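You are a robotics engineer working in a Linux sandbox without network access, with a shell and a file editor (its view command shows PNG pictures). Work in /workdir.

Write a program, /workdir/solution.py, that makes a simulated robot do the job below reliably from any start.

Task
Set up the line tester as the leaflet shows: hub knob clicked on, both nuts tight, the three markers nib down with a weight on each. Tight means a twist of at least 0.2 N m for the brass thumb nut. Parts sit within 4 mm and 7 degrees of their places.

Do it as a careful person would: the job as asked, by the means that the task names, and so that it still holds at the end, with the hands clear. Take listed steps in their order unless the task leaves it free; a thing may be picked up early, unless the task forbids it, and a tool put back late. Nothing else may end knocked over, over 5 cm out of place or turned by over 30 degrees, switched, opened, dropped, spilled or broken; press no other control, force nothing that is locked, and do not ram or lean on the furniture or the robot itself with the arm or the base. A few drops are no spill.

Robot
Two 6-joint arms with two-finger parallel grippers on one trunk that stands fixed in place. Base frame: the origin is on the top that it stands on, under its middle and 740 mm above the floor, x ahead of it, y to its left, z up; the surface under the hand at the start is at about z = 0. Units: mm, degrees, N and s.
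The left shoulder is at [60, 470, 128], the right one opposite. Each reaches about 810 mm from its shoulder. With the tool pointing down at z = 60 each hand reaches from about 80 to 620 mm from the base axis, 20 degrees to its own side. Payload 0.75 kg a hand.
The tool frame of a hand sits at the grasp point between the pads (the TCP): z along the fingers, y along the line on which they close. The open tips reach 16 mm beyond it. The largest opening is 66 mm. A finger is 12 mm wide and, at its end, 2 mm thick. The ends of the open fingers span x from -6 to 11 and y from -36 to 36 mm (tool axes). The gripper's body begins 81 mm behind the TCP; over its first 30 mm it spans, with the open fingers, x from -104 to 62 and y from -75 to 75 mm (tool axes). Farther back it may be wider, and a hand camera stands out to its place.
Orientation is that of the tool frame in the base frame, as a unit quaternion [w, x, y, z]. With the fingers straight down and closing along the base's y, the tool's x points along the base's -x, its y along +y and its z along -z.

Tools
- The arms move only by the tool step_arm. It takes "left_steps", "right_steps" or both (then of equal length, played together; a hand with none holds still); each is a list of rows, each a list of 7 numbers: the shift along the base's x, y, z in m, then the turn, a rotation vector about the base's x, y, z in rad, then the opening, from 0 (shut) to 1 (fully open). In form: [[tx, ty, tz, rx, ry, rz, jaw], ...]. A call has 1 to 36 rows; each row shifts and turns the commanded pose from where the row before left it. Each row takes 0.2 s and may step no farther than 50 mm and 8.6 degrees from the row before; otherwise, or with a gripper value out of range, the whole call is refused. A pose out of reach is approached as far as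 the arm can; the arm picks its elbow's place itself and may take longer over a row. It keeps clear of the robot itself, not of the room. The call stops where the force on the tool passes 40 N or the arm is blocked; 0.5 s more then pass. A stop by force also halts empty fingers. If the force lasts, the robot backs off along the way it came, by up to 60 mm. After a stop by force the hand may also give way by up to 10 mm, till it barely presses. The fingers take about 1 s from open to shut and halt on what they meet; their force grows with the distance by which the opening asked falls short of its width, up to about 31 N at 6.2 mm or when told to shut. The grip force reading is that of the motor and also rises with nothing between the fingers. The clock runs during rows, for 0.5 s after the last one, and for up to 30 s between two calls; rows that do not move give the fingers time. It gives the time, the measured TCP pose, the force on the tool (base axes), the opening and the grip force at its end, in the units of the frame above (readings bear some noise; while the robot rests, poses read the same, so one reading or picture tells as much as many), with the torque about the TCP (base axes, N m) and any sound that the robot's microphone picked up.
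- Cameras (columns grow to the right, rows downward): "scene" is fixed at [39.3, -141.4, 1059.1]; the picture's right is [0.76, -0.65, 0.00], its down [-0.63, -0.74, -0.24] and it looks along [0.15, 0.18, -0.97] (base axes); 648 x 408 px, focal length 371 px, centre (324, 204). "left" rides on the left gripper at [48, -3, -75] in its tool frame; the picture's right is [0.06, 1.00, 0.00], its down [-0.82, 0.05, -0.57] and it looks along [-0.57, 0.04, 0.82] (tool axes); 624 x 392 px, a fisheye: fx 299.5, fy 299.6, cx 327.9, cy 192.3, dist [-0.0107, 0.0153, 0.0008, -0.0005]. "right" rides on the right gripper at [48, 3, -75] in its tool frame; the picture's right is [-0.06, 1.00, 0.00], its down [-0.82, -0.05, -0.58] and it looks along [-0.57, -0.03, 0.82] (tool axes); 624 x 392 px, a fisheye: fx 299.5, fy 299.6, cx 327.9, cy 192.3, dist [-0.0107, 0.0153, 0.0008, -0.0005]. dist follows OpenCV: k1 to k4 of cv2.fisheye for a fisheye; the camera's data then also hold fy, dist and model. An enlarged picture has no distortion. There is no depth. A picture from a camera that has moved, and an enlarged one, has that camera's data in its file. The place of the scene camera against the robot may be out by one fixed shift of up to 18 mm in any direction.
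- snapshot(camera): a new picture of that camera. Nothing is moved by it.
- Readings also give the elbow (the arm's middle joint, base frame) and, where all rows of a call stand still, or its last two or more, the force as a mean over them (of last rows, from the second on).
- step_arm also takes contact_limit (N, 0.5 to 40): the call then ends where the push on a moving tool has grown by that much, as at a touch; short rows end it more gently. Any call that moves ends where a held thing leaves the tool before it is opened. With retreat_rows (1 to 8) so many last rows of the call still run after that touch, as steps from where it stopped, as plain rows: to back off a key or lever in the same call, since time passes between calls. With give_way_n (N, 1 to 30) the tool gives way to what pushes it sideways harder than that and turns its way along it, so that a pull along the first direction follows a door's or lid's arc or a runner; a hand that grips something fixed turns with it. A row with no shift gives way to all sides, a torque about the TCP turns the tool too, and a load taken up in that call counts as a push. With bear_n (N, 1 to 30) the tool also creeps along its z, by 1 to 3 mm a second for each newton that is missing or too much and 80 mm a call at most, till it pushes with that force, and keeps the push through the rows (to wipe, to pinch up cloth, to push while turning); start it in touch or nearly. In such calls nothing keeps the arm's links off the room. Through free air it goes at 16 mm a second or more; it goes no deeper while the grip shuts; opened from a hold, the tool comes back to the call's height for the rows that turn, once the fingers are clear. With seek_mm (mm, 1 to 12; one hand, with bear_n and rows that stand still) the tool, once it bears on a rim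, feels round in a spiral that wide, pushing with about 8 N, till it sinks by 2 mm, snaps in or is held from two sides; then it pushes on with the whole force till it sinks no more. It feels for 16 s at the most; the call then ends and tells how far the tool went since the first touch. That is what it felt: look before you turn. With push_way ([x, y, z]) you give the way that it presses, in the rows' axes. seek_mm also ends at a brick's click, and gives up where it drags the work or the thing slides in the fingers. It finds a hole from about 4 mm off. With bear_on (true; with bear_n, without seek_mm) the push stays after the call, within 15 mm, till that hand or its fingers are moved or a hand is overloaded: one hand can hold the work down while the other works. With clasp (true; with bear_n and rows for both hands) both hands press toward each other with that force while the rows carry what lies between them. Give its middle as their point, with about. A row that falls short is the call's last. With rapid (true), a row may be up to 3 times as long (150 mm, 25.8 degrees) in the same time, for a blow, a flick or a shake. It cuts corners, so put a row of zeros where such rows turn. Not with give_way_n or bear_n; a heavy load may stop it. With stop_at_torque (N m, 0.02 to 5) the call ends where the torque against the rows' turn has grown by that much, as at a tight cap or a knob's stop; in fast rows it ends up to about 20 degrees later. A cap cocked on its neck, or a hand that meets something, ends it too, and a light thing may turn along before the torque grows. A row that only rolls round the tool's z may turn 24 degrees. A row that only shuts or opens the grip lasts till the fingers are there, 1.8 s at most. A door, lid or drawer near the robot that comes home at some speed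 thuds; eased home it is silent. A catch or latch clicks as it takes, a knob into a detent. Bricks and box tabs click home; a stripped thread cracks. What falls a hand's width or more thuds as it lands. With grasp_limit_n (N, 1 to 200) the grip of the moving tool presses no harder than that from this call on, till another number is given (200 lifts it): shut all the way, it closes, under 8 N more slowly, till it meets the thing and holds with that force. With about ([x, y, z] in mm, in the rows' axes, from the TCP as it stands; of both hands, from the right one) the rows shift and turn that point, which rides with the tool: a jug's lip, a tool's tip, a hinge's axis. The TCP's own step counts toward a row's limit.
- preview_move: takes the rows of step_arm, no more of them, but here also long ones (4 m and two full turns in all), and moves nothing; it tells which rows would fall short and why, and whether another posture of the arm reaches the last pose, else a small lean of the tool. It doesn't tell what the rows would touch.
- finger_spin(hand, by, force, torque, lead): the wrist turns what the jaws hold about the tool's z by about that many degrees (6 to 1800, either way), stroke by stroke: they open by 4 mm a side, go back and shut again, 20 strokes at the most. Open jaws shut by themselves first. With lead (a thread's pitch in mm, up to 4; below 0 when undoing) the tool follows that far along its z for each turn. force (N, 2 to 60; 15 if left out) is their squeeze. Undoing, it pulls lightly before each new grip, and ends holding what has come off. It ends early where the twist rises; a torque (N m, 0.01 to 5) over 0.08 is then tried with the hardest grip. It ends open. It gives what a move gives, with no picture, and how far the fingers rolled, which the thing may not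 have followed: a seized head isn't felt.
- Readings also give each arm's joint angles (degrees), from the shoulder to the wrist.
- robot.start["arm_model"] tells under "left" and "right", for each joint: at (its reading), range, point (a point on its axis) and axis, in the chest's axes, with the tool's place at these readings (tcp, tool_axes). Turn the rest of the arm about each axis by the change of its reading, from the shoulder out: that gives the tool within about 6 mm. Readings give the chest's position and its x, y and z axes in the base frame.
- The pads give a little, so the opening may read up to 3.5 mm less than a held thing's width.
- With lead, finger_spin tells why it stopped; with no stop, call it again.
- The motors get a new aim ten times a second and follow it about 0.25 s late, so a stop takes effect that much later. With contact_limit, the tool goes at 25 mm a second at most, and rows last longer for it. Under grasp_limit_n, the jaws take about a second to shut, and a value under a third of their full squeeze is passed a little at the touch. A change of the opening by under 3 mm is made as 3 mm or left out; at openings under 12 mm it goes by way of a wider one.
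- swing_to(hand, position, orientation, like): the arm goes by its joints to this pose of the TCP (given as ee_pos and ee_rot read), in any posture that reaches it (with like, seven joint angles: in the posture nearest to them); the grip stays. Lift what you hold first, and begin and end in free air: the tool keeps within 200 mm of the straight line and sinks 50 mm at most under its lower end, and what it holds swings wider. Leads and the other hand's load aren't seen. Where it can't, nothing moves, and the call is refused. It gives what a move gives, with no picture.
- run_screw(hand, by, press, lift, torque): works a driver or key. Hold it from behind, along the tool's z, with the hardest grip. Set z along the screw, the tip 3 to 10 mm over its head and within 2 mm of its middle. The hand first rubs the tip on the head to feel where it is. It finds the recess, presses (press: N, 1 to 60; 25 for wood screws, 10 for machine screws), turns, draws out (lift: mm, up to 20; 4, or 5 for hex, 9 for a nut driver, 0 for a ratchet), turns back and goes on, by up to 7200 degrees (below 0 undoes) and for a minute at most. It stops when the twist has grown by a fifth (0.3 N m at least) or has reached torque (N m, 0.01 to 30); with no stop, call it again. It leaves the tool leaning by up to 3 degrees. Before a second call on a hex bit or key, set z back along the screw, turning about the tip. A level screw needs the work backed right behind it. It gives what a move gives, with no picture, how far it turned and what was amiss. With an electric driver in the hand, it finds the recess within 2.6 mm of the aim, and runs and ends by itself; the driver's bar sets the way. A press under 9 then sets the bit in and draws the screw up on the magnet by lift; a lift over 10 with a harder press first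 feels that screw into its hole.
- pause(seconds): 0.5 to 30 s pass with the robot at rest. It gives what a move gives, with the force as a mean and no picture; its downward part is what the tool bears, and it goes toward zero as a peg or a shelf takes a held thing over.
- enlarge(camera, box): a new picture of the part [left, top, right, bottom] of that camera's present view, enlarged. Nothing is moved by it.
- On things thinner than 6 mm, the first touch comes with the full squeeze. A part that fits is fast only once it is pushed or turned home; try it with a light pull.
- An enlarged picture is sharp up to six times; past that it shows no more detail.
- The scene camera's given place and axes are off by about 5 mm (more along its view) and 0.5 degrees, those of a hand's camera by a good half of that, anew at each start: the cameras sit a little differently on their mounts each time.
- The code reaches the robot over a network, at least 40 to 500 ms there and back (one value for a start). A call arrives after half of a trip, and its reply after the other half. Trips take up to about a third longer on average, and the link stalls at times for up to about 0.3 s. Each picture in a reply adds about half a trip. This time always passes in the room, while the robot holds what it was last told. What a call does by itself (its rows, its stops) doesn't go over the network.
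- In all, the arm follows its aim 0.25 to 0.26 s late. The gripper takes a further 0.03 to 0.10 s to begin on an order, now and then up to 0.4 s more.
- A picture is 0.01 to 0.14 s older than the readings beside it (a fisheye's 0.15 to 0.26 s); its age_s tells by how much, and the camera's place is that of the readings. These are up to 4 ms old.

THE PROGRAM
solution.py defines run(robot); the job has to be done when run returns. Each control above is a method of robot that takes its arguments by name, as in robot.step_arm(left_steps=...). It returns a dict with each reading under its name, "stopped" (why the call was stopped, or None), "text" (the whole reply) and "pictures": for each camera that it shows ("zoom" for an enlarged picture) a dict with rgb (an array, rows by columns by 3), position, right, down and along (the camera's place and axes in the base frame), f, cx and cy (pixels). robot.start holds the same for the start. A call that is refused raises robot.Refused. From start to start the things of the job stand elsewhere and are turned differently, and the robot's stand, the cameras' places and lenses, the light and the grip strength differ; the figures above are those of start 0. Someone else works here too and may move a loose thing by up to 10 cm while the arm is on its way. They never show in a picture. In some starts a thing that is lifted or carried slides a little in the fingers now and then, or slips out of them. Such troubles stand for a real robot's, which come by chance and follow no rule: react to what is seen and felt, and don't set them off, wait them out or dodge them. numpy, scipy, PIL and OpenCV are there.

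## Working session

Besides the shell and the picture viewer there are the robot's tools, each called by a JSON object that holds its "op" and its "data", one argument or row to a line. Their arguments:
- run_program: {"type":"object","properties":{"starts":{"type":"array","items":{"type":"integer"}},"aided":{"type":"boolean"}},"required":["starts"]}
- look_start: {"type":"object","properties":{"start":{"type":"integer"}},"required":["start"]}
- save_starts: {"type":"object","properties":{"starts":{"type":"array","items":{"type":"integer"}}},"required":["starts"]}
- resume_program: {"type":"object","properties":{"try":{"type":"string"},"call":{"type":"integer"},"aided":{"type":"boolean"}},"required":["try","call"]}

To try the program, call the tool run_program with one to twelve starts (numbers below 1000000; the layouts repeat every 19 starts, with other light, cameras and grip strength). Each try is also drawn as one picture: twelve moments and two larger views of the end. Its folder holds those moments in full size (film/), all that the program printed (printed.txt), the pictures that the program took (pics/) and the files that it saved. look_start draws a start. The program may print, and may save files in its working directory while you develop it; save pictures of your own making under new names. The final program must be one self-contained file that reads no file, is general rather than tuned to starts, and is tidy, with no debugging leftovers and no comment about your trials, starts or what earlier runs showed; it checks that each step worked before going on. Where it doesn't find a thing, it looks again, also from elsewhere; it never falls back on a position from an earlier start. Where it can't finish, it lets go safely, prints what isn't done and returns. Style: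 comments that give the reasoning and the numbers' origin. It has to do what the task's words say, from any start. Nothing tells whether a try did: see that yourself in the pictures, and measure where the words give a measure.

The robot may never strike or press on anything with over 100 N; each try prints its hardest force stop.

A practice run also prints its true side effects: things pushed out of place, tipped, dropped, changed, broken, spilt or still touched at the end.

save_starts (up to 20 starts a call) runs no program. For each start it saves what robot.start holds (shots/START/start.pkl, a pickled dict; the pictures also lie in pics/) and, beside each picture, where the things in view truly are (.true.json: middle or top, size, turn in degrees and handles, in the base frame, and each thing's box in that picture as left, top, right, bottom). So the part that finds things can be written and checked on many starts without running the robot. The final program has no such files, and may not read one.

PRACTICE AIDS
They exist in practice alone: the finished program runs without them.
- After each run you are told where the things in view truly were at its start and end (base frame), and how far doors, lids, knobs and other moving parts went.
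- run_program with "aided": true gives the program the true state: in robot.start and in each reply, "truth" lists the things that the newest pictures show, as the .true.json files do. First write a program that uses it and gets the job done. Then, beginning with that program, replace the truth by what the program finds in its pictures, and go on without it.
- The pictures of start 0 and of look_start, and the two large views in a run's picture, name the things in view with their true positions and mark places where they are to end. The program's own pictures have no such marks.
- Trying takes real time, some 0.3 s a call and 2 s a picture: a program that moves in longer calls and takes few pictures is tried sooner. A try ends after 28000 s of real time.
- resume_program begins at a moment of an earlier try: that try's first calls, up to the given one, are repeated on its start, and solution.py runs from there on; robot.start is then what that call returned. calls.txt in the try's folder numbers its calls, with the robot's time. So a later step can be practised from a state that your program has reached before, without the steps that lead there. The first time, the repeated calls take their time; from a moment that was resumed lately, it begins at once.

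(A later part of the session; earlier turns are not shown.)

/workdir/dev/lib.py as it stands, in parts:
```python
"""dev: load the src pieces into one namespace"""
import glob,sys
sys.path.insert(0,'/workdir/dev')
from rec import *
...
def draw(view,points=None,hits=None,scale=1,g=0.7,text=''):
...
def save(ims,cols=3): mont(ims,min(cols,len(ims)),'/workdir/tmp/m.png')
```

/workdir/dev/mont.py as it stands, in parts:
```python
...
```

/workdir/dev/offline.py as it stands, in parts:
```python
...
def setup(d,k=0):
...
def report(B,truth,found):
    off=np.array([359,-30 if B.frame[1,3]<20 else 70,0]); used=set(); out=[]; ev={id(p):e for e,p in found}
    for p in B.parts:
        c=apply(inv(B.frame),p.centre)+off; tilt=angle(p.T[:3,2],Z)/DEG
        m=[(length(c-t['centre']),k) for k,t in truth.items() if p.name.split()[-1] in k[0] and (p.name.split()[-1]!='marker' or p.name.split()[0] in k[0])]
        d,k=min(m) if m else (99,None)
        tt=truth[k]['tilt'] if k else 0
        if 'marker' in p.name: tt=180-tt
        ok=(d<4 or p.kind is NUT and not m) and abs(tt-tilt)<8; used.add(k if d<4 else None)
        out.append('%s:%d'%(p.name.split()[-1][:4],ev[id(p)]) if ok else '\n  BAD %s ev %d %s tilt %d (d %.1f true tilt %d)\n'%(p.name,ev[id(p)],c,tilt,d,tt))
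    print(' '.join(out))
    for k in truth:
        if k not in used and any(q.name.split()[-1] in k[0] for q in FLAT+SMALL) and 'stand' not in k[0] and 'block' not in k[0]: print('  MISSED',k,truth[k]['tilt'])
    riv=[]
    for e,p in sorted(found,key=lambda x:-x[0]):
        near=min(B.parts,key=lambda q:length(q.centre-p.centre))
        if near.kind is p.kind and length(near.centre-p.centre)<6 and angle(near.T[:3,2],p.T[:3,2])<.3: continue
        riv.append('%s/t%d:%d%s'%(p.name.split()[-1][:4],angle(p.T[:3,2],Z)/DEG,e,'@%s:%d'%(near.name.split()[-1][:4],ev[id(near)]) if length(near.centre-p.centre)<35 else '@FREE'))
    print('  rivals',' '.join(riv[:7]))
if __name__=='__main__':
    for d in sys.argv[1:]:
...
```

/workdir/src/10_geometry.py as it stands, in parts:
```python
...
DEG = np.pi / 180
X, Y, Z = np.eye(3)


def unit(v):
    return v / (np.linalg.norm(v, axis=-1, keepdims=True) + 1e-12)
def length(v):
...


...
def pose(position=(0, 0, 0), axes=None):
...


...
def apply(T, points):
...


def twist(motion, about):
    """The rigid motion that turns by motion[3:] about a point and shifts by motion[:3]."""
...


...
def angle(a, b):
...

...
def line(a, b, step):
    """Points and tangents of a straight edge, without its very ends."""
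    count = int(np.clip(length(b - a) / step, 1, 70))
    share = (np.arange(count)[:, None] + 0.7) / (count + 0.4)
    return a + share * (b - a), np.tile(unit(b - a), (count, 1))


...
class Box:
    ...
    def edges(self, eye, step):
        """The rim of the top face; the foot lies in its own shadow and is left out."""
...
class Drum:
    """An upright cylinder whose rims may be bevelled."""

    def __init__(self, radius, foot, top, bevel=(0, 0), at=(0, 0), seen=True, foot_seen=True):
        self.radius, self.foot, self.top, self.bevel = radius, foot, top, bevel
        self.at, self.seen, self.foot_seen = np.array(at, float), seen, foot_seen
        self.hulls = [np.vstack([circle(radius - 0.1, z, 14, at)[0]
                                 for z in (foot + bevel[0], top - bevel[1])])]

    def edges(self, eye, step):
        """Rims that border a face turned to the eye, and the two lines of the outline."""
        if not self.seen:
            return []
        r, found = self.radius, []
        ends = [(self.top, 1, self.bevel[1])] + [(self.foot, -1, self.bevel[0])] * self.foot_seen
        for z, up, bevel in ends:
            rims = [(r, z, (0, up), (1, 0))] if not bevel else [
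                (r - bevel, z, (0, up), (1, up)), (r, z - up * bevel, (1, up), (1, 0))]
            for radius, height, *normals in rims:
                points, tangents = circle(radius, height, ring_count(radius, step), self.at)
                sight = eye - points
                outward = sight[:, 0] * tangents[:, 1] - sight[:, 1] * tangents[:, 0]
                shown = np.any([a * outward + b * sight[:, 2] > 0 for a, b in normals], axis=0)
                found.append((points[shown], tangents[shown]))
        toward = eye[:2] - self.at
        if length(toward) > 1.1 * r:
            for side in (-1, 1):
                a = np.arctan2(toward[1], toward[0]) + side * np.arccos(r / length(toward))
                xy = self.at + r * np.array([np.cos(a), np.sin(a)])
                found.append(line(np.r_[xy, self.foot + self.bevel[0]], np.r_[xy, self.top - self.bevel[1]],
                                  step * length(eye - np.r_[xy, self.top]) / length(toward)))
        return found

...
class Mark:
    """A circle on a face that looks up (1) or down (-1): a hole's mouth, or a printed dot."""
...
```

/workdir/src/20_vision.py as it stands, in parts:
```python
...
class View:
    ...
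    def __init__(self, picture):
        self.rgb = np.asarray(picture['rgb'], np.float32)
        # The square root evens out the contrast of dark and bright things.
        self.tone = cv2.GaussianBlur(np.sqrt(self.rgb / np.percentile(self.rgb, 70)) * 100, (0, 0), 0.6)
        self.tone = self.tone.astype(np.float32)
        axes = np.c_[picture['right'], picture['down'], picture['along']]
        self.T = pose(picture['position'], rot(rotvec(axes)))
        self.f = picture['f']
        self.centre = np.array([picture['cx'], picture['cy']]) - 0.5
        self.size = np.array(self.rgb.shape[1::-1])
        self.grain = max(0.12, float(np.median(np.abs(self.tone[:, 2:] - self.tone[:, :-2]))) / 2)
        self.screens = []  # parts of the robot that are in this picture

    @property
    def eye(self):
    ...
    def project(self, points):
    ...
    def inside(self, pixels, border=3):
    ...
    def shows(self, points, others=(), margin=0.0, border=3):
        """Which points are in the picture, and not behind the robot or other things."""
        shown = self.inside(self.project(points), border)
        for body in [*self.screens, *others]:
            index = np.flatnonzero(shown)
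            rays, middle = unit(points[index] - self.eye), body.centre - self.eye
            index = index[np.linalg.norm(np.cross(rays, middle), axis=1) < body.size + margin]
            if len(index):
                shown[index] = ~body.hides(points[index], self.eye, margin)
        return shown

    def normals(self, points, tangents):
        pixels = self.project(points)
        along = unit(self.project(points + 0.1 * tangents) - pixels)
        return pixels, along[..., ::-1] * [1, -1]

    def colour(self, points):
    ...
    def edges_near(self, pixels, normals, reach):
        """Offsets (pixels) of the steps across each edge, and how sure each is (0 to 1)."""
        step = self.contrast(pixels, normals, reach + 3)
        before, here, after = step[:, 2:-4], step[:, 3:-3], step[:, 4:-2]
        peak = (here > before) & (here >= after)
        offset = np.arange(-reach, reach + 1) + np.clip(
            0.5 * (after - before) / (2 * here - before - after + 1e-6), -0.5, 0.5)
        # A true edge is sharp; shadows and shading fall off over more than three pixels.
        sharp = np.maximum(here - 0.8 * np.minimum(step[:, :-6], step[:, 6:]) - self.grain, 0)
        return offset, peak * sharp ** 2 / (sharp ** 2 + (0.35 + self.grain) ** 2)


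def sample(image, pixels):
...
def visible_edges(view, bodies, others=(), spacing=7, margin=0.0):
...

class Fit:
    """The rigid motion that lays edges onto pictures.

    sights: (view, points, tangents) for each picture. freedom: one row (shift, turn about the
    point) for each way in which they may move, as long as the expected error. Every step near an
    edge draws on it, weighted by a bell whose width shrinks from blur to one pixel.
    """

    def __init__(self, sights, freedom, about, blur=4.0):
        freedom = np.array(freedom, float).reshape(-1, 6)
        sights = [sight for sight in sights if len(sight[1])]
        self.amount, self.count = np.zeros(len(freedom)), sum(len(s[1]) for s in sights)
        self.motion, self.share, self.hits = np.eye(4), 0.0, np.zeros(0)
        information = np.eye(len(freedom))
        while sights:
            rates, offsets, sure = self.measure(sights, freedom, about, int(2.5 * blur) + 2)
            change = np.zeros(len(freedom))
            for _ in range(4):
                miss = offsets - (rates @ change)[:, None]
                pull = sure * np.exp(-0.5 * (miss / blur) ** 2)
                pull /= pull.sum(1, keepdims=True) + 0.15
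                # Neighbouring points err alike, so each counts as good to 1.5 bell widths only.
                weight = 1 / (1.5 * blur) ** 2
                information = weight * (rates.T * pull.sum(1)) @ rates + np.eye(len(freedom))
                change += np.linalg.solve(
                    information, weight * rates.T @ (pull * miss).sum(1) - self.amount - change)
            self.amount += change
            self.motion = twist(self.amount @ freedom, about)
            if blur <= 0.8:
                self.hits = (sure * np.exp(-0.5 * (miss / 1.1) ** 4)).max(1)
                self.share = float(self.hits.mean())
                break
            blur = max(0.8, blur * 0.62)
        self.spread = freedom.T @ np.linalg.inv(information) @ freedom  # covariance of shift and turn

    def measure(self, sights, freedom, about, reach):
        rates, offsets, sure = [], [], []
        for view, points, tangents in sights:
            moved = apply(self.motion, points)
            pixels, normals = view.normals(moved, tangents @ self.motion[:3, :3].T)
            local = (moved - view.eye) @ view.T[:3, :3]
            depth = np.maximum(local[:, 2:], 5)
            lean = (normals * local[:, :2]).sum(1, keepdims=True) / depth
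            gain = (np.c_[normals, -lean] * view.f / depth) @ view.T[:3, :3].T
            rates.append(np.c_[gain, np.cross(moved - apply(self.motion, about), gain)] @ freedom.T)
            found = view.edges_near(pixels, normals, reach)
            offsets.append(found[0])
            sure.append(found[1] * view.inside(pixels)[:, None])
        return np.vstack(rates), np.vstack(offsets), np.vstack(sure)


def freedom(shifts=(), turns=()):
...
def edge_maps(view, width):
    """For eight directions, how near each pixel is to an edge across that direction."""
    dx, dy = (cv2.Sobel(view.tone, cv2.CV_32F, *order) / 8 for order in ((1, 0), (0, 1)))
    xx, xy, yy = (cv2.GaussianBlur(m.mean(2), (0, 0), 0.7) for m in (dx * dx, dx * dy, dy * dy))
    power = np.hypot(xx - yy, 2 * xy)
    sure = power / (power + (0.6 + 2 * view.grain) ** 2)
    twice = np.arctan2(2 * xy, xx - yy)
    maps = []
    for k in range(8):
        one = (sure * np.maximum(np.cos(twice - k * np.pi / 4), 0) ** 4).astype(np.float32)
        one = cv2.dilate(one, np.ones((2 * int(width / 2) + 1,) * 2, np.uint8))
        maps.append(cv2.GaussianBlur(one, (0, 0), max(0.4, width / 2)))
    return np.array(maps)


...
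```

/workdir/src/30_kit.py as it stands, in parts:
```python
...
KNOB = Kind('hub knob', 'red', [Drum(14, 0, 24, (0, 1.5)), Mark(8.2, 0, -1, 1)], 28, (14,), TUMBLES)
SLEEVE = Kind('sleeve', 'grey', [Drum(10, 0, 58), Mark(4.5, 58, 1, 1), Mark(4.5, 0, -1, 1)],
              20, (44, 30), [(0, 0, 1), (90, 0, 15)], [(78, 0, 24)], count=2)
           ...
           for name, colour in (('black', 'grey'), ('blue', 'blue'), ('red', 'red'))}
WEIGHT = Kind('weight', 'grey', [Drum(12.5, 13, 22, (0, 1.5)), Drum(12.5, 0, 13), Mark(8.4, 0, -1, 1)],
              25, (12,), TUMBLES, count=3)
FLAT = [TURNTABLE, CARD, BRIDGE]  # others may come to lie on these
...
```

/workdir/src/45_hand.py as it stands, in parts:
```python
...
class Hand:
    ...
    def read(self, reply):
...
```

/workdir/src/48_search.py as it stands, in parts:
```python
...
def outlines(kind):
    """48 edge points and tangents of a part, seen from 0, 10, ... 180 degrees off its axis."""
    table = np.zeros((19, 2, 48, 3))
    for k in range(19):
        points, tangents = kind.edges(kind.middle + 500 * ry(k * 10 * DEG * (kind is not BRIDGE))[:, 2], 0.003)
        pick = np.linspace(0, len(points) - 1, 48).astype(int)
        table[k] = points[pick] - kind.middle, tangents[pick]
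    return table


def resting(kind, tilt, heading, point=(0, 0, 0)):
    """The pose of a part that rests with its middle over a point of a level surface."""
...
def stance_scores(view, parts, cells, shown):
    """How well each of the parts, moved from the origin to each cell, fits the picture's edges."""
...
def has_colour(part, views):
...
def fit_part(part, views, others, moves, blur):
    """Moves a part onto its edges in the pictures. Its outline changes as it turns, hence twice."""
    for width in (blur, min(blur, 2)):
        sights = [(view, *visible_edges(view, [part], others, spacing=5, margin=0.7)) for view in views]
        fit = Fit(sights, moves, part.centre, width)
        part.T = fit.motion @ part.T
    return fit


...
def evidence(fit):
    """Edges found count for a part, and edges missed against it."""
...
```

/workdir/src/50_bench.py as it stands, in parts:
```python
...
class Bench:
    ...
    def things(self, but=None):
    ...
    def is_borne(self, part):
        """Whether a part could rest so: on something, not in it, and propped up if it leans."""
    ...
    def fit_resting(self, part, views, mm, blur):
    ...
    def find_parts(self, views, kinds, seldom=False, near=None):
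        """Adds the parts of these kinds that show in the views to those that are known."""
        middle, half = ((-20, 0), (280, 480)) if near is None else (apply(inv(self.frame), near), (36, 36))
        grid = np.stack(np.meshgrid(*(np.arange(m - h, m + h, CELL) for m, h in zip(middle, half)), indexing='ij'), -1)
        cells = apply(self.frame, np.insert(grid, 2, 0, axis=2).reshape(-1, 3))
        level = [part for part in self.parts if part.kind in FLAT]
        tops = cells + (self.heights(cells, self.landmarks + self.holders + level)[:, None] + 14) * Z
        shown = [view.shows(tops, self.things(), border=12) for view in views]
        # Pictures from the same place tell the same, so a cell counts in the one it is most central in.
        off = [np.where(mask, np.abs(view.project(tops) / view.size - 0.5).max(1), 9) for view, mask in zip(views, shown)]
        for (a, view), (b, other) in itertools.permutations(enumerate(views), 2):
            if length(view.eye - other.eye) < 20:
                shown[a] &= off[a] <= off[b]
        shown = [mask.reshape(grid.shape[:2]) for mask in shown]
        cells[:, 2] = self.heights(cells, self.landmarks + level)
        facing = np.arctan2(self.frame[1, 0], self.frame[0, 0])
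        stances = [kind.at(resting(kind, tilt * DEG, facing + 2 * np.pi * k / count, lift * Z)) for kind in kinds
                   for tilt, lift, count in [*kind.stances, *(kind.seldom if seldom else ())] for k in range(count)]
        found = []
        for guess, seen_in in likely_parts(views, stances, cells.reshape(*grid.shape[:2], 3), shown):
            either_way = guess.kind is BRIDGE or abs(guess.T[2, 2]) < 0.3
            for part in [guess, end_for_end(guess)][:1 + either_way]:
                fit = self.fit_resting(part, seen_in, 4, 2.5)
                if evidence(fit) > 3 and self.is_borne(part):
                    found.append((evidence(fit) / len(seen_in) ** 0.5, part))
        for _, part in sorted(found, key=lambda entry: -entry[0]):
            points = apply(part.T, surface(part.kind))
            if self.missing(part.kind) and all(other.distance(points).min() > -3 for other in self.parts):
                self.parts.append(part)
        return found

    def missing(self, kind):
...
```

View /workdir/tmp/m.png

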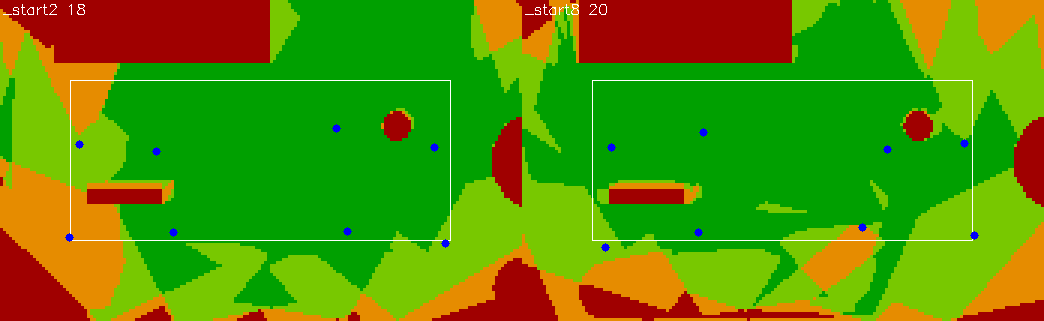

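```bash
cd /workdir && cat > dev/ed.py <<'E'
"""dev: tiny patch helper"""
import glob
def sub(tag,*pairs):
    p=glob.glob('/workdir/src/%s*'%tag)[0] if '/' not in tag else '/workdir/'+tag; s=open(p).read()
    for a,b in zip(pairs[::2],pairs[1::2]):
        assert s.count(a)==1,(s.count(a),a); s=s.replace(a,b)
    open(p,'w').write(s)
def func(tag,name,new):
    """replace a def (or class) by name"""
    import ast
    p=glob.glob('/workdir/src/%s*'%tag)[0]; s=open(p).read(); body=ast.parse(s).body
    for part in name.split('.'):
        n=[x for x in body if getattr(x,'name',None)==part]; assert len(n)==1,name; n=n[0]; body=n.body
    L=s.split('\n'); a=min([n.lineno]+[d.lineno for d in n.decorator_list])
    L[a-1:n.end_lineno+(0 if new else 1 if '.' in name else 2)]=new.strip('\n').split('\n') if new else []
    open(p,'w').write('\n'.join(L))
E
cd dev && python - <<'E'
from ed import *
sub('10','''    """An upright cylinder whose rims may be bevelled."""

    def __init__(self, radius, foot, top, bevel=(0, 0), at=(0, 0), seen=True, foot_seen=True):
        self.radius, self.foot, self.top, self.bevel = radius, foot, top, bevel
        self.at, self.seen, self.foot_seen = np.array(at, float), seen, foot_seen
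''','''    """An upright cylinder whose rims may be bevelled. A polished side mirrors the bench, and hardly shows."""

    def __init__(self, radius, foot, top, bevel=(0, 0), at=(0, 0), seen=True, foot_seen=True, side=1.0):
        self.radius, self.foot, self.top, self.bevel = radius, foot, top, bevel
        self.at, self.seen, self.foot_seen, self.side = np.array(at, float), seen, foot_seen, side
''','''                shown = np.any([a * outward + b * sight[:, 2] > 0 for a, b in normals], axis=0)
                found.append((points[shown], tangents[shown]))
''','''                inner, outer = (a * outward + b * sight[:, 2] > 0 for a, b in normals)
                boldness = np.where(inner, 1, self.side) if height == z else np.where(inner & outer, FAINT, self.side)
                found.append((points[inner | outer], (tangents * boldness[:, None])[inner | outer]))
''','''                found.append(line(np.r_[xy, self.foot + self.bevel[0]], np.r_[xy, self.top - self.bevel[1]],
                                  step * length(eye - np.r_[xy, self.top]) / length(toward)))
''','''                points, tangents = line(np.r_[xy, self.foot + self.bevel[0]], np.r_[xy, self.top - self.bevel[1]],
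                                        step * length(eye - np.r_[xy, self.top]) / length(toward))
                found.append((points, tangents * self.side))
''','''X, Y, Z = np.eye(3)
''','''X, Y, Z = np.eye(3)
# An edge is given as points and tangents. A tangent's length is its boldness: how much it counts.
FAINT = 0.35  # for edges that show less than half of the time, such as the crease of a bevel
''')
func('20','Fit','''
class Fit:
    """The rigid motion that lays edges onto pictures.

    sights: (view, points, tangents) for each picture. freedom: one row (shift, turn about the
    point) for each way in which they may move, as long as the expected error. slack: the mm by
    which the pictures may disagree among themselves. Every step near an edge draws on it,
    weighted by a bell whose width shrinks from blur to one pixel.
    """

    def __init__(self, sights, freedom, about, blur=4.0, slack=0.0):
        self.sights = [sight for sight in sights if len(sight[1])]
        self.freedom, self.about, self.slack = np.array(freedom, float).reshape(-1, 6), about, slack
        ways = len(self.freedom)
        boldness = np.concatenate([np.linalg.norm(tangents, axis=1) for _, _, tangents in sights] + [[]])
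        self.amount, self.motion, self.hits = np.zeros(ways + 2 * len(self.sights)), np.eye(4), 0 * boldness
        information = prior = np.eye(len(self.amount))
        while self.sights:
            rates, offsets, sure = self.measure(int(2.5 * blur) + 2)
            change = np.zeros(len(self.amount))
            for _ in range(4):
                miss = offsets - (rates @ change)[:, None]
                pull = sure * np.exp(-0.5 * (miss / blur) ** 2)
                # Neighbouring points err alike, so each counts as good to 1.5 bell widths only.
                pull *= (boldness / (pull.sum(1) + 0.15) / (1.5 * blur) ** 2)[:, None]
                information = (rates.T * pull.sum(1)) @ rates + prior
                change += np.linalg.solve(information, rates.T @ (pull * miss).sum(1) - self.amount - change)
            self.amount += change
            self.motion = twist(self.amount[:ways] @ self.freedom, about)
            if blur <= 0.8:
                self.hits = boldness * (sure * np.exp(-0.5 * (miss / 1.1) ** 4)).max(1)
                break
            blur = max(0.8, blur * 0.62)
        self.count = boldness.sum()
        self.share = self.hits.sum() / max(self.count, 1)
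        self.evidence = self.hits.sum() - 0.45 * (boldness ** 1.5).sum()  # edges found, against edges missed
        self.spread = self.freedom.T @ np.linalg.inv(information)[:ways, :ways] @ self.freedom

    def measure(self, reach):
        """How fast each edge point moves across its edge with each amount, and the steps near it."""
        rates, offsets, sure = [], [], []
        for k, (view, points, tangents) in enumerate(self.sights):
            moved = apply(self.motion, points)
            pixels, normals = view.normals(moved, tangents @ self.motion[:3, :3].T)
            local = (moved - view.eye) @ view.T[:3, :3]
            depth = np.maximum(local[:, 2:], 5)
            lean = (normals * local[:, :2]).sum(1, keepdims=True) / depth
            gain = (np.c_[normals, -lean] * view.f / depth) @ view.T[:3, :3].T
            nudge = np.eye(len(self.amount))[len(self.freedom) + 2 * k:][:2] * self.slack * view.f / depth.mean()
            rates.append(normals @ nudge)
            rates[-1][:, :len(self.freedom)] = (
                np.c_[gain, np.cross(moved - apply(self.motion, self.about), gain)] @ self.freedom.T)
            found = view.edges_near(pixels + nudge @ self.amount, normals, reach)
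            offsets.append(found[0])
            sure.append(found[1] * view.inside(pixels)[:, None])
        return np.vstack(rates), np.vstack(offsets), np.vstack(sure)
''')
sub('30','[Drum(12.5, 13, 22, (0, 1.5)), Drum(12.5, 0, 13), Mark(8.4, 0, -1, 1)],\n              25,','[Drum(12.5, 13, 22, (0, 1.5), side=FAINT), Drum(12.5, 0, 13, side=FAINT),\n                                 Mark(8.4, 0, -1, 1)], 25,','Drum(10, 0, 58)','Drum(10, 0, 58, side=0.7)')
sub('48','''        pick = np.linspace(0, len(points) - 1, 48).astype(int)
''','''        boldness = np.cumsum(np.linalg.norm(tangents, axis=1))
        pick = np.searchsorted(boldness, (np.arange(48) + 0.5) / 48 * boldness[-1])
''','fit = Fit(sights, moves, part.centre, width)','fit = Fit(sights, moves, part.centre, width, 0.15 * (len(views) > 1))')
func('48','evidence','')
s=open('../src/50_bench.py').read().replace('evidence(fit)','fit.evidence'); open('../src/50_bench.py','w').write(s)
E
tail -5 ../src/48_search.py; cat > off2.py <<'E'
from offline import *
from multiprocessing import Pool
import io,contextlib
def one(d):
    cv2.setNumThreads(1); o=io.StringIO()
    with contextlib.redirect_stdout(o):
        B,views,truth=setup(d); t0=time.time(); found=B.find_parts(views,FLAT)+B.find_parts(views,SMALL); print(d[-7:],'%.0fs'%(time.time()-t0),[k.name for k in FLAT+SMALL if B.missing(k)],end=' '); report(B,truth,found)
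    return o.getvalue()
if __name__=='__main__':
    with Pool(2) as p:
        for s in p.imap(one,sys.argv[1:]): print(s,end='')
E
python - <<'E'
from ed import *
sub('dev/offline.py',"out.append('%s:%d'%(p.name.split()[-1][:4],ev[id(p)]) if ok","if not ok or ev[id(p)]<22 or p.kind is WEIGHT: out.append('%s:%d'%(p.name.split()[-1][:4],ev[id(p)]) if ok","riv[:7]","[r for r in riv if 'FREE' in r or 'weig' in r.split('@')[1]][:5]")
E
OMP_NUM_THREADS=1 OPENBLAS_NUM_THREADS=1 python off2.py ../runs/010_start*
```

```text
        turns = [*(7 * part.T[:3, :2].T)]
    else:
        turns = [*(part.T[:3, :2].T * (1.5 if part.kind in MARKERS.values() else 0.1))]
    return freedom([mm * X, mm * Y, Z], np.array(turns + [2 * Z] * (part.kind is BRIDGE)) * DEG)

_start0 16s ['weight'] knob:16 weig:11 
  BAD weight ev 5 [270.09 361.21  12.14] tilt 90 (d 10.2 true tilt 90)

  MISSED ('steel weight', (151.0, 343.0, 12.0)) 90
  MISSED ('steel weight', (260.0, 362.0, 13.0)) 90
  rivals bush/t90:5@FREE slee/t89:4@FREE slee/t90:3@FREE brid/t0:3@FREE weig/t0:3@weig:5
_start1 16s [] slee:21 knob:20 slee:18 nut:16 weig:11 weig:10 
  BAD weight ev 6 [ 192.05 -133.39   45.12] tilt 90 (d 278.7 true tilt 0)

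  MISSED ('steel weight', (213.0, 291.0, 20.0)) 0
  rivals brid/t0:8@FREE bush/t90:6@FREE weig/t0:5@FREE weig/t89:5@FREE weig/t89:4@FREE
start10 15s [] mark:19 slee:18 slee:17 weig:17 weig:13 
  BAD weight ev 5 [182.12 331.04  21.09] tilt 89 (d 30.2 true tilt 24)

  MISSED ('steel weight', (170.0, 358.0, 15.0)) 24
  rivals brid/t0:13@FREE weig/t89:5@FREE weig/t0:5@FREE weig/t89:4@FREE weig/t89:4@FREE
start11 16s ['weight'] slee:20 weig:7 
  BAD weight ev 2 [208.83  44.73  39.78] tilt 179 (d 228.2 true tilt 0)

  MISSED ('steel weight', (270.0, 377.0, 12.0)) 90
  MISSED ('steel weight', (336.0, 373.0, 12.0)) 90
  rivals brid/t0:7@FREE
start12 15s [] slee:20 weig:11 weig:10 weig:10
  rivals weig/t89:4@FREE weig/t90:3@FREE brid/t0:3@FREE nut/t89:1@FREE
start13 15s [] slee:21 slee:15 weig:13 weig:9 
  BAD weight ev 8 [185.94 -84.41  44.44] tilt 89 (d 271.7 true tilt 0)

  MISSED ('steel weight', (211.0, 305.0, 20.0)) 0
  rivals brid/t0:25@weig:8 slee/t89:5@FREE slee/t90:5@FREE weig/t89:4@weig:8 weig/t90:4@weig:8
_start2 14s [] mark:19 weig:12 
  BAD weight ev 5 [ 417.94 -385.62   21.31] tilt 89 (d 619.6 true tilt 0)
 
  BAD weight ev 4 [ 319.66 -489.17   14.62] tilt 30 (d 695.9 true tilt 0)

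  MISSED ('steel weight', (245.0, 343.0, 20.0)) 0
  MISSED ('steel weight', (179.0, 368.0, 12.0)) 90
  rivals brid/t0:11@FREE bush/t89:5@weig:5 slee/t89:5@FREE slee/t90:5@FREE slee/t90:4@FREE
_start3 15s [] slee:14 weig:10 weig:7 
  BAD weight ev 6 [ 417.99 -385.79   21.21] tilt 89 (d 636.7 true tilt 0)

  MISSED ('steel weight', (207.0, 374.0, 12.0)) 90
  rivals brid/t0:5@FREE weig/t90:4@FREE weig/t89:4@FREE weig/t28:3@FREE weig/t89:2@FREE
_start4 16s [] weig:21 slee:20 weig:15 weig:10
  rivals brid/t0:26@FREE brid/t0:8@FREE weig/t90:3@FREE brid/t0:3@FREE brid/t0:2@FREE
_start7 14s [] 
  BAD card ev 134 [ 409.12 -200.16   40.13] tilt 0 (d 99.0 true tilt 0)
 
  BAD turntable ev 104 [389.43 431.8   23.24] tilt 0 (d 99.0 true tilt 0)
 
  BAD bridge ev 86 [208.98  69.98  26.41] tilt 0 (d 99.0 true tilt 0)
 
  BAD bush ev 62 [324.96 -96.94  23.71] tilt 0 (d 99.0 true tilt 0)
 
  BAD bush ev 37 [ 337.51 -378.27   13.2 ] tilt 179 (d 99.0 true tilt 0)
 
  BAD bearing ring ev 32 [ 411.13 -105.17   13.42] tilt 0 (d 99.0 true tilt 0)
 
  BAD black marker ev 30 [268.56 345.31  81.77] tilt 0 (d 99.0 true tilt 180)
 
  BAD sleeve ev 29 [481.   114.88  38.43] tilt 0 (d 99.0 true tilt 0)
 
  BAD bush ev 27 [ 397.15 -303.53   22.24] tilt 0 (d 99.0 true tilt 0)
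 
  BAD hub knob ev 26 [ 203.1  -305.18   19.54] tilt 0 (d 99.0 true tilt 0)
 
  BAD red marker ev 19 [268.1  405.28  82.59] tilt 0 (d 99.0 true tilt 180)
 
  BAD sleeve ev 19 [ 273.47 -119.79   38.37] tilt 0 (d 99.0 true tilt 0)
 
  BAD blue marker ev 14 [267.98 285.03  81.73] tilt 0 (d 99.0 true tilt 180)
 
  BAD weight ev 9 [215.18 309.73  19.98] tilt 0 (d 99.0 true tilt 0)
 
  BAD weight ev 7 [189.76  77.94  44.44] tilt 90 (d 99.0 true tilt 0)
 
  BAD weight ev 6 [300.85 306.12  22.45] tilt 21 (d 99.0 true tilt 0)

  rivals slee/t89:5@FREE slee/t90:5@FREE weig/t90:5@FREE weig/t89:5@FREE weig/t89:2@FREE
_start8 14s [] slee:21 weig:20 knob:19 
  BAD weight ev 8 [ 420.3  -319.19   11.78] tilt 90 (d 675.5 true tilt 0)
 
  BAD weight ev 4 [ 449.76 -278.62   21.11] tilt 89 (d 648.1 true tilt 0)

  MISSED ('steel weight', (357.0, 476.0, 12.0)) 88
  MISSED ('steel weight', (200.0, 477.0, 12.0)) 90
  rivals brid/t0:26@FREE brid/t0:8@FREE bush/t90:6@FREE brid/t0:6@FREE slee/t89:4@FREE
_start9 14s [] 
  BAD red marker ev 25 [264.95 405.74  85.75] tilt 1 (d 4.9 true tilt 1)
 mark:21 nut:20 slee:17 nut:16 mark:15 weig:13 weig:7 weig:6
  MISSED ('red sample marker', (268.0, 405.0, 82.0)) 179
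  rivals brid/t0:26@FREE brid/t0:9@FREE brid/t0:8@FREE weig/t89:5@FREE weig/t89:5@FREE
```

```bash
cd /workdir/dev && cat > tfit.py <<'E'
"""tfit.py name RUNDIR... : fit from the true place"""
from offline import *
ims=[]; n=4; K=[k for k in SMALL if sys.argv[1] in k.name][0]
for d in sys.argv[2:]:
    B,views,truth=setup(d); off=np.array([359,-30 if B.frame[1,3]<20 else 70,0]); seen=[]
    for k,t in truth.items():
        c=apply(B.frame,np.array(t['centre'])-off)
        if sys.argv[1] not in k[0] or any(length(c-s)<8 for s in seen): continue
        seen.append(c); row=[]; vs=[]
        for v in sorted(views,key=lambda v:np.abs(v.project(c)/v.size-.5).max()):
            if v.shows(c[None]+3*Z,B.holders,border=12)[0] and all(length(v.eye-w.eye)>20 for w in vs): vs.append(v)
        best=None
        for h in ([0] if t['tilt']<3 else range(0,360,15)):
            p=K.at(pose(c,rz(h*DEG)@ry(t['tilt']*DEG))@pose(-K.middle)); F=B.fit_resting(p,vs,4,2.5)
            if best is None or F.evidence>best[0].evidence: best=F,p
        F,p=best; i=0
        for v,pts,tt in F.sights:
            s=3.0*length(c-v.eye)/v.f; h=F.hits[i:i+len(pts)]/np.linalg.norm(tt,axis=1); i+=len(pts)
            im=draw(v,pts,h,scale=s); px=(v.project(c)+.5)*s; im=cv2.getRectSubPix(im,(160,160),tuple(map(float,px))); cv2.putText(im,'%s e%d s%.2f g%.2f'%(d[-2:],F.evidence,F.share,v.grain),(2,12),0,.4,(0,0,160)); row.append(im)
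        ims+=(row+[np.zeros((160,160,3),np.uint8)]*n)[:n]
save(ims,2*n)
E
python tfit.py weight ../runs/010_start2 ../runs/010_start8 ../runs/010_start11 ../runs/010_start10
```

```text
(no output)
```

View /workdir/tmp/m.png

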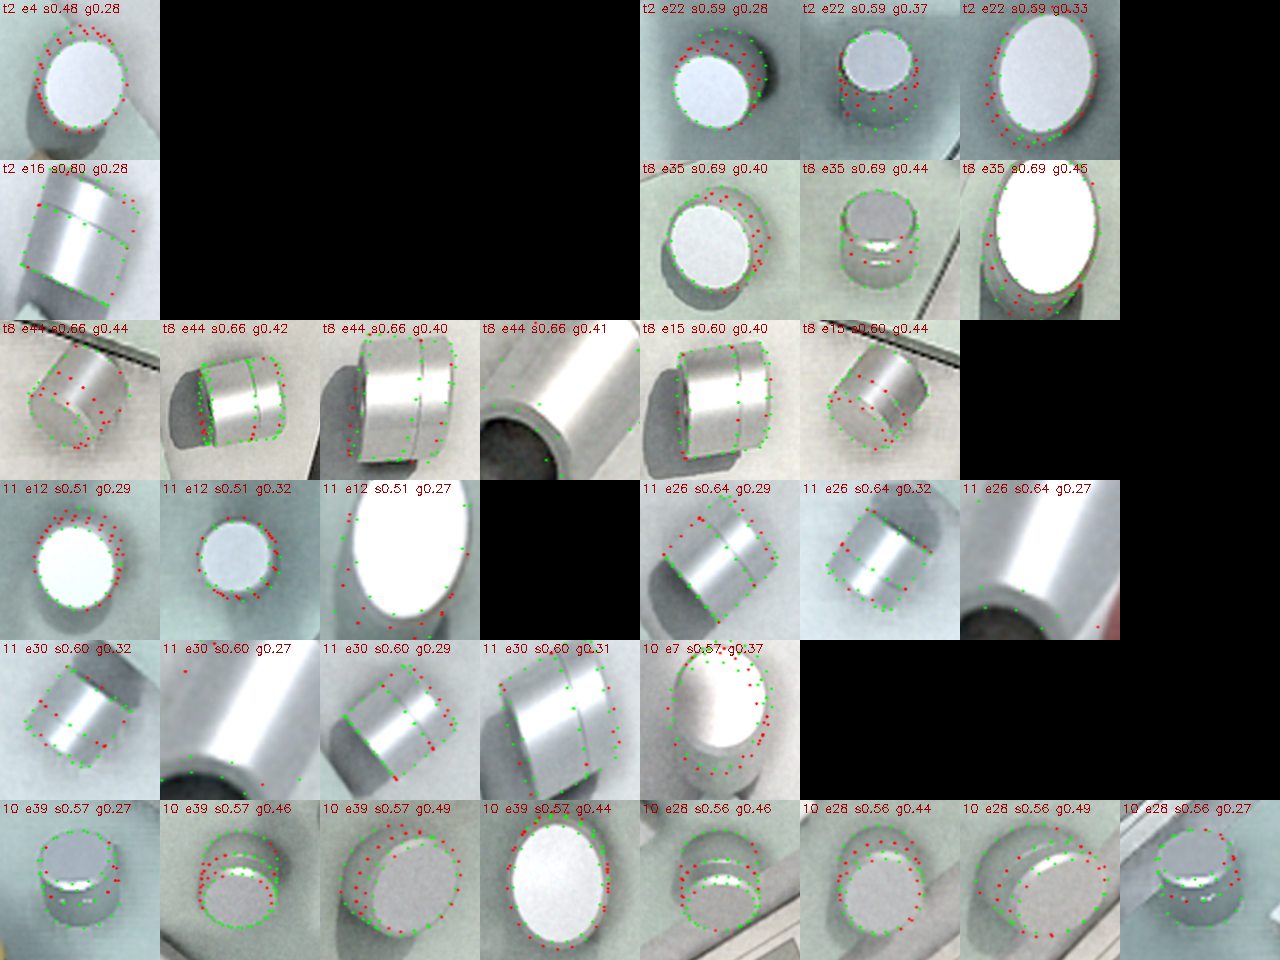

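```bash
cd /workdir/dev && python - <<'E'
from ed import *
sub('20',"self.rgb = np.asarray(picture['rgb'], np.float32)","self.rgb = np.ascontiguousarray(picture['rgb'])",
'''        self.tone = cv2.GaussianBlur(np.sqrt(self.rgb / np.percentile(self.rgb, 70)) * 100, (0, 0), 0.6)
        self.tone = self.tone.astype(np.float32)
''','''        roots = np.float32(np.sqrt(np.arange(256) / max(np.percentile(self.rgb[::3, ::3], 70), 10)) * 100)
        self.tone = cv2.GaussianBlur(roots[self.rgb], (0, 0), 0.6)
''','''        self.screens = []  # parts of the robot that are in this picture
''','''        self.screens = []  # parts of the robot that are in this picture
        self.explained = np.zeros(self.rgb.shape[:2], np.uint8)  # pixels that a search leaves aside
''','''        shown = self.inside(self.project(points), border)
''','''        pixels = self.project(points)
        shown = self.inside(pixels, border)
        shown[shown] = self.explained[tuple(pixels[shown].astype(int).T[::-1])] == 0
''','''    def normals(self''','''    def explain(self, covered, outlined):
        """Sets aside what known things cover, and the edges of those that others may lie on."""
        self.explained[:] = 0
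        for body in [*self.screens, *covered]:
            for corners in (apply(body.T, solid.hulls[0]) for solid in body.solids):
                depth = (corners - self.eye) @ self.T[:3, 2]
                if depth.min() > 5:
                    outline = cv2.convexHull(np.clip(self.project(corners), -9999, 9999).astype(np.int32))
                    cv2.fillConvexPoly(self.explained, outline, 1)
                    cv2.polylines(self.explained, [outline], True, 1, int(min(3 * self.f / depth.mean(), 20)) + 1)
        for body in outlined:
            points = body.edges(self.eye, 0.002)[0]
            pixels, depth = self.project(points), (points - self.eye) @ self.T[:3, 2]
            joined = np.linalg.norm(np.diff(points, axis=0), axis=1) < 12
            for k in np.flatnonzero(joined & self.inside(pixels, -60)[1:] & self.inside(pixels, -200)[:-1]):
                cv2.polylines(self.explained, [pixels[k:k + 2].astype(np.int32)], False, 1,
                              int(min(3 * self.f / max(depth[k], 1), 20)) + 1)

    def normals(self''','''    twice = np.arctan2''','''    sure[view.explained > 0] = 0
    twice = np.arctan2''')
sub('50','''        shown = [view.shows(tops, self.things(), border=12) for view in views]
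''','''        bearers = self.landmarks + level * seldom
        for view in views:
            view.explain([], [])
        shown = [view.shows(tops, self.things(), border=12) for view in views]
        for view in views:
            view.explain([body for body in self.things() if body not in bearers], bearers)
''','fit.evidence > 3 and','fit.evidence > 2 and')
sub('dev/off2.py','+B.find_parts(views,SMALL);','+B.find_parts(views,SMALL[:-1])+B.find_parts(views,[WEIGHT]);')
sub('dev/offline.py',"ok=(d<4","ok=not truth or (d<4")
E
OMP_NUM_THREADS=1 OPENBLAS_NUM_THREADS=1 python off2.py ../runs/010_start* | grep -v '^ *$' | sed 's/brid.t0:[0-9]*@FREE//g'
```

```text
_start0 17s ['black marker', 'blue marker'] knob:16 weig:11 
  BAD weight ev 4 [237.58 -41.34  20.56] tilt 90 (d 327.2 true tilt 0)
  BAD weight ev 2 [237.44   1.63  20.66] tilt 90 (d 284.5 true tilt 0)
  MISSED ('black sample marker', (268.0, 245.0, 82.0)) 179
  MISSED ('blue sample marker', (268.0, 186.0, 82.0)) 179
  MISSED ('steel weight', (151.0, 343.0, 12.0)) 90
  MISSED ('steel weight', (260.0, 362.0, 13.0)) 90
  rivals weig/t89:6@weig:2 weig/t89:6@weig:2 weig/t89:6@FREE weig/t89:5@weig:4 weig/t90:3@weig:4
_start1 16s ['bearing ring', 'hub knob', 'sleeve', 'nut', 'black marker'] slee:21 mark:16 mark:12 weig:10 weig:10 weig:5
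  MISSED ('bearing ring', (320.0, -419.0, 10.0)) 23
  MISSED ('spacer sleeve', (487.0, -32.0, 38.0)) 0
  MISSED ('black sample marker', (268.0, 245.0, 82.0)) 179
  MISSED ('red hub knob', (227.0, -401.0, 21.0)) 0
  rivals weig/t89:3@FREE weig/t90:1@FREE
start10 16s ['bearing ring', 'bush', 'black marker', 'blue marker', 'weight'] slee:19 slee:16 mark:10 weig:18 
  BAD weight ev 5 [166.33 361.1   10.02] tilt 0 (d 6.9 true tilt 24)
  MISSED ('bearing ring', (315.0, -414.0, 11.0)) 31
  MISSED ('black sample marker', (268.0, 245.0, 82.0)) 179
  MISSED ('steel weight', (170.0, 358.0, 15.0)) 24
  MISSED ('guide bush', (482.0, -209.0, 23.0)) 0
  MISSED ('blue sample marker', (268.0, 186.0, 82.0)) 179
  MISSED ('steel weight', (483.0, 105.0, 20.0)) 0
  rivals  weig/t89:1@FREE
start11 17s ['sleeve', 'nut', 'black marker', 'blue marker', 'weight'] slee:19 mark:17 weig:7 
  BAD weight ev 2 [270.28 365.82  17.14] tilt 23 (d 12.3 true tilt 90)
  MISSED ('spacer sleeve', (496.0, 6.0, 38.0)) 0
  MISSED ('black sample marker', (268.0, 245.0, 82.0)) 179
  MISSED ('blue sample marker', (268.0, 185.0, 82.0)) 179
  MISSED ('steel weight', (270.0, 377.0, 12.0)) 90
  MISSED ('steel weight', (336.0, 373.0, 12.0)) 90
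  rivals weig/t89:2@FREE weig/t89:1@FREE
start12 17s ['bearing ring', 'bush', 'black marker', 'red marker'] slee:21 slee:18 mark:16 weig:10 weig:10 weig:9
  MISSED ('bearing ring', (174.0, -217.0, 11.0)) 29
  MISSED ('black sample marker', (268.0, 245.0, 82.0)) 179
  MISSED ('guide bush', (187.0, -334.0, 23.0)) 0
  MISSED ('red sample marker', (268.0, 305.0, 82.0)) 179
  rivals weig/t89:5@FREE weig/t90:2@FREE weig/t89:1@FREE weig/t90:1@FREE
start13 16s ['bearing ring', 'bush', 'black marker', 'red marker'] slee:19 slee:15 weig:13 weig:9 weig:3
  MISSED ('bearing ring', (420.0, -399.0, 13.0)) 0
  MISSED ('guide bush', (211.0, -405.0, 23.0)) 0
  MISSED ('black sample marker', (268.0, 245.0, 82.0)) 179
  MISSED ('red sample marker', (268.0, 305.0, 82.0)) 179
  rivals 
_start2 16s ['nut', 'black marker', 'red marker', 'weight'] slee:20 mark:20 weig:12 weig:5
  MISSED ('black sample marker', (268.0, 245.0, 82.0)) 179
  MISSED ('steel weight', (245.0, 343.0, 20.0)) 0
  MISSED ('red sample marker', (268.0, 305.0, 82.0)) 179
  rivals weig/t89:6@FREE weig/t89:5@FREE slee/t89:4@FREE slee/t90:4@FREE weig/t89:4@FREE
_start3 17s ['bearing ring', 'black marker', 'weight'] slee:20 mark:19 slee:14 mark:14 weig:10 
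  BAD weight ev 3 [ 446.86 -373.66   21.05] tilt 90 (d 635.1 true tilt 0)
  MISSED ('bearing ring', (508.0, -143.0, 10.0)) 22
  MISSED ('black sample marker', (268.0, 245.0, 82.0)) 179
  MISSED ('steel weight', (274.0, 346.0, 20.0)) 0
  MISSED ('steel weight', (207.0, 374.0, 12.0)) 90
  rivals 
_start4 18s ['bush', 'black marker', 'blue marker'] slee:19 slee:19 weig:21 weig:16 weig:10
  MISSED ('black sample marker', (268.0, 345.0, 82.0)) 179
  MISSED ('blue sample marker', (268.0, 286.0, 82.0)) 179
  MISSED ('guide bush', (300.0, -380.0, 14.0)) 180
  rivals 
_start7 16s ['bridge', 'hub knob', 'sleeve', 'bush', 'black marker', 'blue marker', 'red marker'] slee:19 bush:2 weig:9 weig:7 weig:6
  rivals weig/t0:6@weig:6 weig/t90:5@FREE weig/t89:4@FREE weig/t90:4@FREE weig/t90:4@FREE
_start8 16s ['bearing ring', 'bush', 'black marker', 'red marker'] slee:21 knob:18 mark:16 weig:20 
  BAD weight ev 8 [ 343.65 -358.51   12.14] tilt 0 (d 692.8 true tilt 0)
  BAD weight ev 5 [144.29 398.44  12.13] tilt 90 (d 96.3 true tilt 90)
  MISSED ('bearing ring', (503.0, -127.0, 11.0)) 31
  MISSED ('black sample marker', (268.0, 345.0, 82.0)) 179
  MISSED ('steel weight', (357.0, 476.0, 12.0)) 88
  MISSED ('guide bush', (344.0, -361.0, 14.0)) 180
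  MISSED ('red sample marker', (268.0, 405.0, 82.0)) 179
  MISSED ('steel weight', (200.0, 477.0, 12.0)) 90
  rivals weig/t89:6@FREE weig/t179:6@weig:8 weig/t90:2@FREE
_start9 16s ['bush', 'black marker', 'blue marker', 'red marker'] nut:20 slee:16 nut:16 weig:12 
  BAD weight ev 6 [167.65 436.68  12.11] tilt 89 (d 48.6 true tilt 0)
 weig:6
  MISSED ('guide bush', (476.0, -118.0, 23.0)) 0
  MISSED ('black sample marker', (268.0, 345.0, 82.0)) 179
  MISSED ('blue sample marker', (268.0, 286.0, 82.0)) 179
  MISSED ('steel weight', (215.0, 444.0, 20.0)) 0
  MISSED ('guide bush', (190.0, -307.0, 23.0)) 0
  MISSED ('red sample marker', (268.0, 405.0, 82.0)) 179
  rivals  weig/t89:6@FREE weig/t89:5@FREE weig/t0:5@FREE weig/t89:4@FREE
```

```bash
cd /workdir/dev && cat > dbg.py <<'E'
from offline import *
import lib
d='../runs/010_start11'
B,views,truth=setup(d); off=np.array([359,-30,0]); ims=[]
for c in ([270,377,12],[336,373,12]):
    c=apply(B.frame,c-off)
    for v in views:
        if v.shows(c[None]+2*Z,B.holders,border=12)[0]:
            sc=v.f/((c-v.eye)@v.T[:3,2]); m=edge_maps(v,max(2,.8*CELL*sc)); px=tuple(map(float,v.project(c)))
            a=cv2.getRectSubPix(draw(v),(80,80),px); b=cv2.getRectSubPix(np.uint8(255*np.stack([m[:3].max(0),m[3:6].max(0),m[6:].max(0)],-1)),(80,80),px)
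            st=[WEIGHT.at(resting(WEIGHT,np.pi/2,k*np.pi/8)) for k in range(16)]; cells=np.array([[c*[1,1,0]+[i,j,0] for i in(-3,0,3)] for j in (-3,0,3)])
            s=stance_scores(v,st,cells,np.ones((3,3),bool)); p=WEIGHT.at(pose(c*[1,1,0])@st[0].T)
            print(np.round(v.eye),round(sc,2),s.max(),has_colour(p,[v]),np.abs(v.project(c)/v.size-.5).max().round(2))
            ims.append(cv2.resize(np.vstack([a,b]),None,fx=2,fy=2))
save(ims,8)
E
python dbg.py
```

```text
[218. 155. 388.] 1.46 0.37854168 True 0.29
[187. 354. 384.] 1.8 0.29583332 True 0.42
[187. 354. 384.] 1.42 0.25270835 True 0.19
[  82.  279. 1024.] 1.01 0.33916667 True 0.25
[218. 155. 388.] 1.35 0.41104168 True 0.17
[374. 335. 384.] 1.7 0.31583333 True 0.33
[187. 354. 384.] 1.65 0.27145833 True 0.26
[187. 354. 384.] 1.3 0.320625 True 0.26
[  82.  279. 1024.] 0.99 0.34791666 True 0.14
```

```bash
cd /workdir/dev && python - <<'E'
from ed import *
sub('20','''        pixels = self.project(points)
        shown = self.inside(pixels, border)
        shown[shown] = self.explained[tuple(pixels[shown].astype(int).T[::-1])] == 0
''','''        shown = self.inside(self.project(points), border)
''','''        return offset, peak * sharp''','''        peak &= sample(self.explained, pixels[:, None] + offset[..., None] * normals[:, None]) == 0
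        return offset, peak * sharp''')
func('20','View.explain','''
    def explain(self, bodies):
        """Sets aside the edges of known things, so that a search does not take them for a part's."""
        self.explained[:] = 0
        points, tangents = visible_edges(self, bodies, spacing=4)
        along = self.normals(points, tangents)[1][:, ::-1] * [5, -5]
        for pixel, step, distance in zip(self.project(points), along, np.linalg.norm(points - self.eye, axis=1)):
            cv2.polylines(self.explained, [np.int32([pixel - step, pixel + step])], False, 1,
                          int(min(2.5 * self.f / distance, 12)) + 1)
''')
sub('10','int(np.clip(length(b - a) / step, 1, 70))','int(np.clip(length(b - a) / step, 1, 150))')
sub('50','''        bearers = self.landmarks + level * seldom
        for view in views:
            view.explain([], [])
        shown = [view.shows(tops, self.things(), border=12) for view in views]
        for view in views:
            view.explain([body for body in self.things() if body not in bearers], bearers)
''','''        shown = [view.shows(tops, self.things(), border=12) for view in views]
        for view in views:
            view.explain(self.things())
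''')
E
cat > dbg.py <<'E'
from offline import *
import lib
d='../runs/010_start11'
B,views,truth=setup(d); off=np.array([359,-30,0]); ims=[]
B.find_parts(views,FLAT); B.find_parts(views,SMALL[:-1])
fr=B.fit_resting
def w(p,vs,*a):
    c=apply(inv(B.frame),p.centre)+off; t=angle(p.T[:3,2],Z)/DEG; F=fr(p,vs,*a); print(c.round(),round(t),len(vs),'->',(apply(inv(B.frame),p.centre)+off).round(),round(F.evidence),B.is_borne(p)); return F
B.fit_resting=w
B.find_parts(views,[WEIGHT])
E
python dbg.py | awk '{printf "%s | ", $0} NR%2==0{print ""}' | tr -s ' '
```

```text
[212. 273. 19.] 0 3 -> [213. 272. 19.] 13 True | [269. 378. 10.] 0 3 -> [270. 379. 10.] -6 True | 
[335. 372. 10.] 0 4 -> [337. 373. 11.] -11 True | [272. 366. 10.] 0 3 -> [272. 366. 10.] -6 True | 
[215. 270. 24.] 26 3 -> [215. 269. 22.] 21 False | [338. 372. 15.] 26 4 -> [338. 374. 12.] -6 False | 
[266. 378. 15.] 26 3 -> [267. 376. 15.] 0 False | [272. 366. 15.] 26 3 -> [270. 366. 17.] 3 True | 
[557. 387. 12.] 90 2 -> [560. 384. 12.] -2 False | [557. 387. 12.] 90 2 -> [556. 378. 12.] -2 False | 
[539. 384. 12.] 90 2 -> [535. 382. 12.] 7 False | [539. 384. 12.] 90 2 -> [535. 380. 12.] -1 False | 
[167. 444. 12.] 90 1 -> [168. 444. 12.] -2 True | [167. 444. 12.] 90 1 -> [168. 446. 12.] -7 True | 
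[245. -30. 21.] 90 3 -> [245. -29. 21.] -13 True | [245. -30. 21.] 90 3 -> [245. -30. 21.] -18 True | 
[ 230. -117. 21.] 90 2 -> [ 231. -118. 21.] -2 True | [ 230. -117. 21.] 90 2 -> [ 237. -114. 21.] -3 True | 
[245. 15. 21.] 90 3 -> [245. 10. 21.] -23 True | [245. 15. 21.] 90 3 -> [245. 8. 21.] -20 True | 
[245. -6. 21.] 90 3 -> [245. -3. 21.] -15 True | [245. -6. 21.] 90 3 -> [246. -4. 20.] -22 True | 
[230. -51. 21.] 90 2 -> [231. -51. 21.] -4 True | [230. -51. 21.] 90 2 -> [237. -51. 21.] -4 True | 
[245. -69. 21.] 90 3 -> [245. -71. 21.] -24 True | [245. -69. 21.] 90 3 -> [246. -69. 21.] -19 True | 
[230. -9. 21.] 90 2 -> [231. -13. 21.] 1 True | [230. -9. 21.] 90 2 -> [236. -11. 21.] 0 True | 
[212. 273. 19.] 180 3 -> [211. 271. 18.] -17 True | [269. 378. 10.] 180 3 -> [271. 379. 9.] -25 True | 
[335. 375. 10.] 180 4 -> [337. 374. 10.] -28 True | 
```

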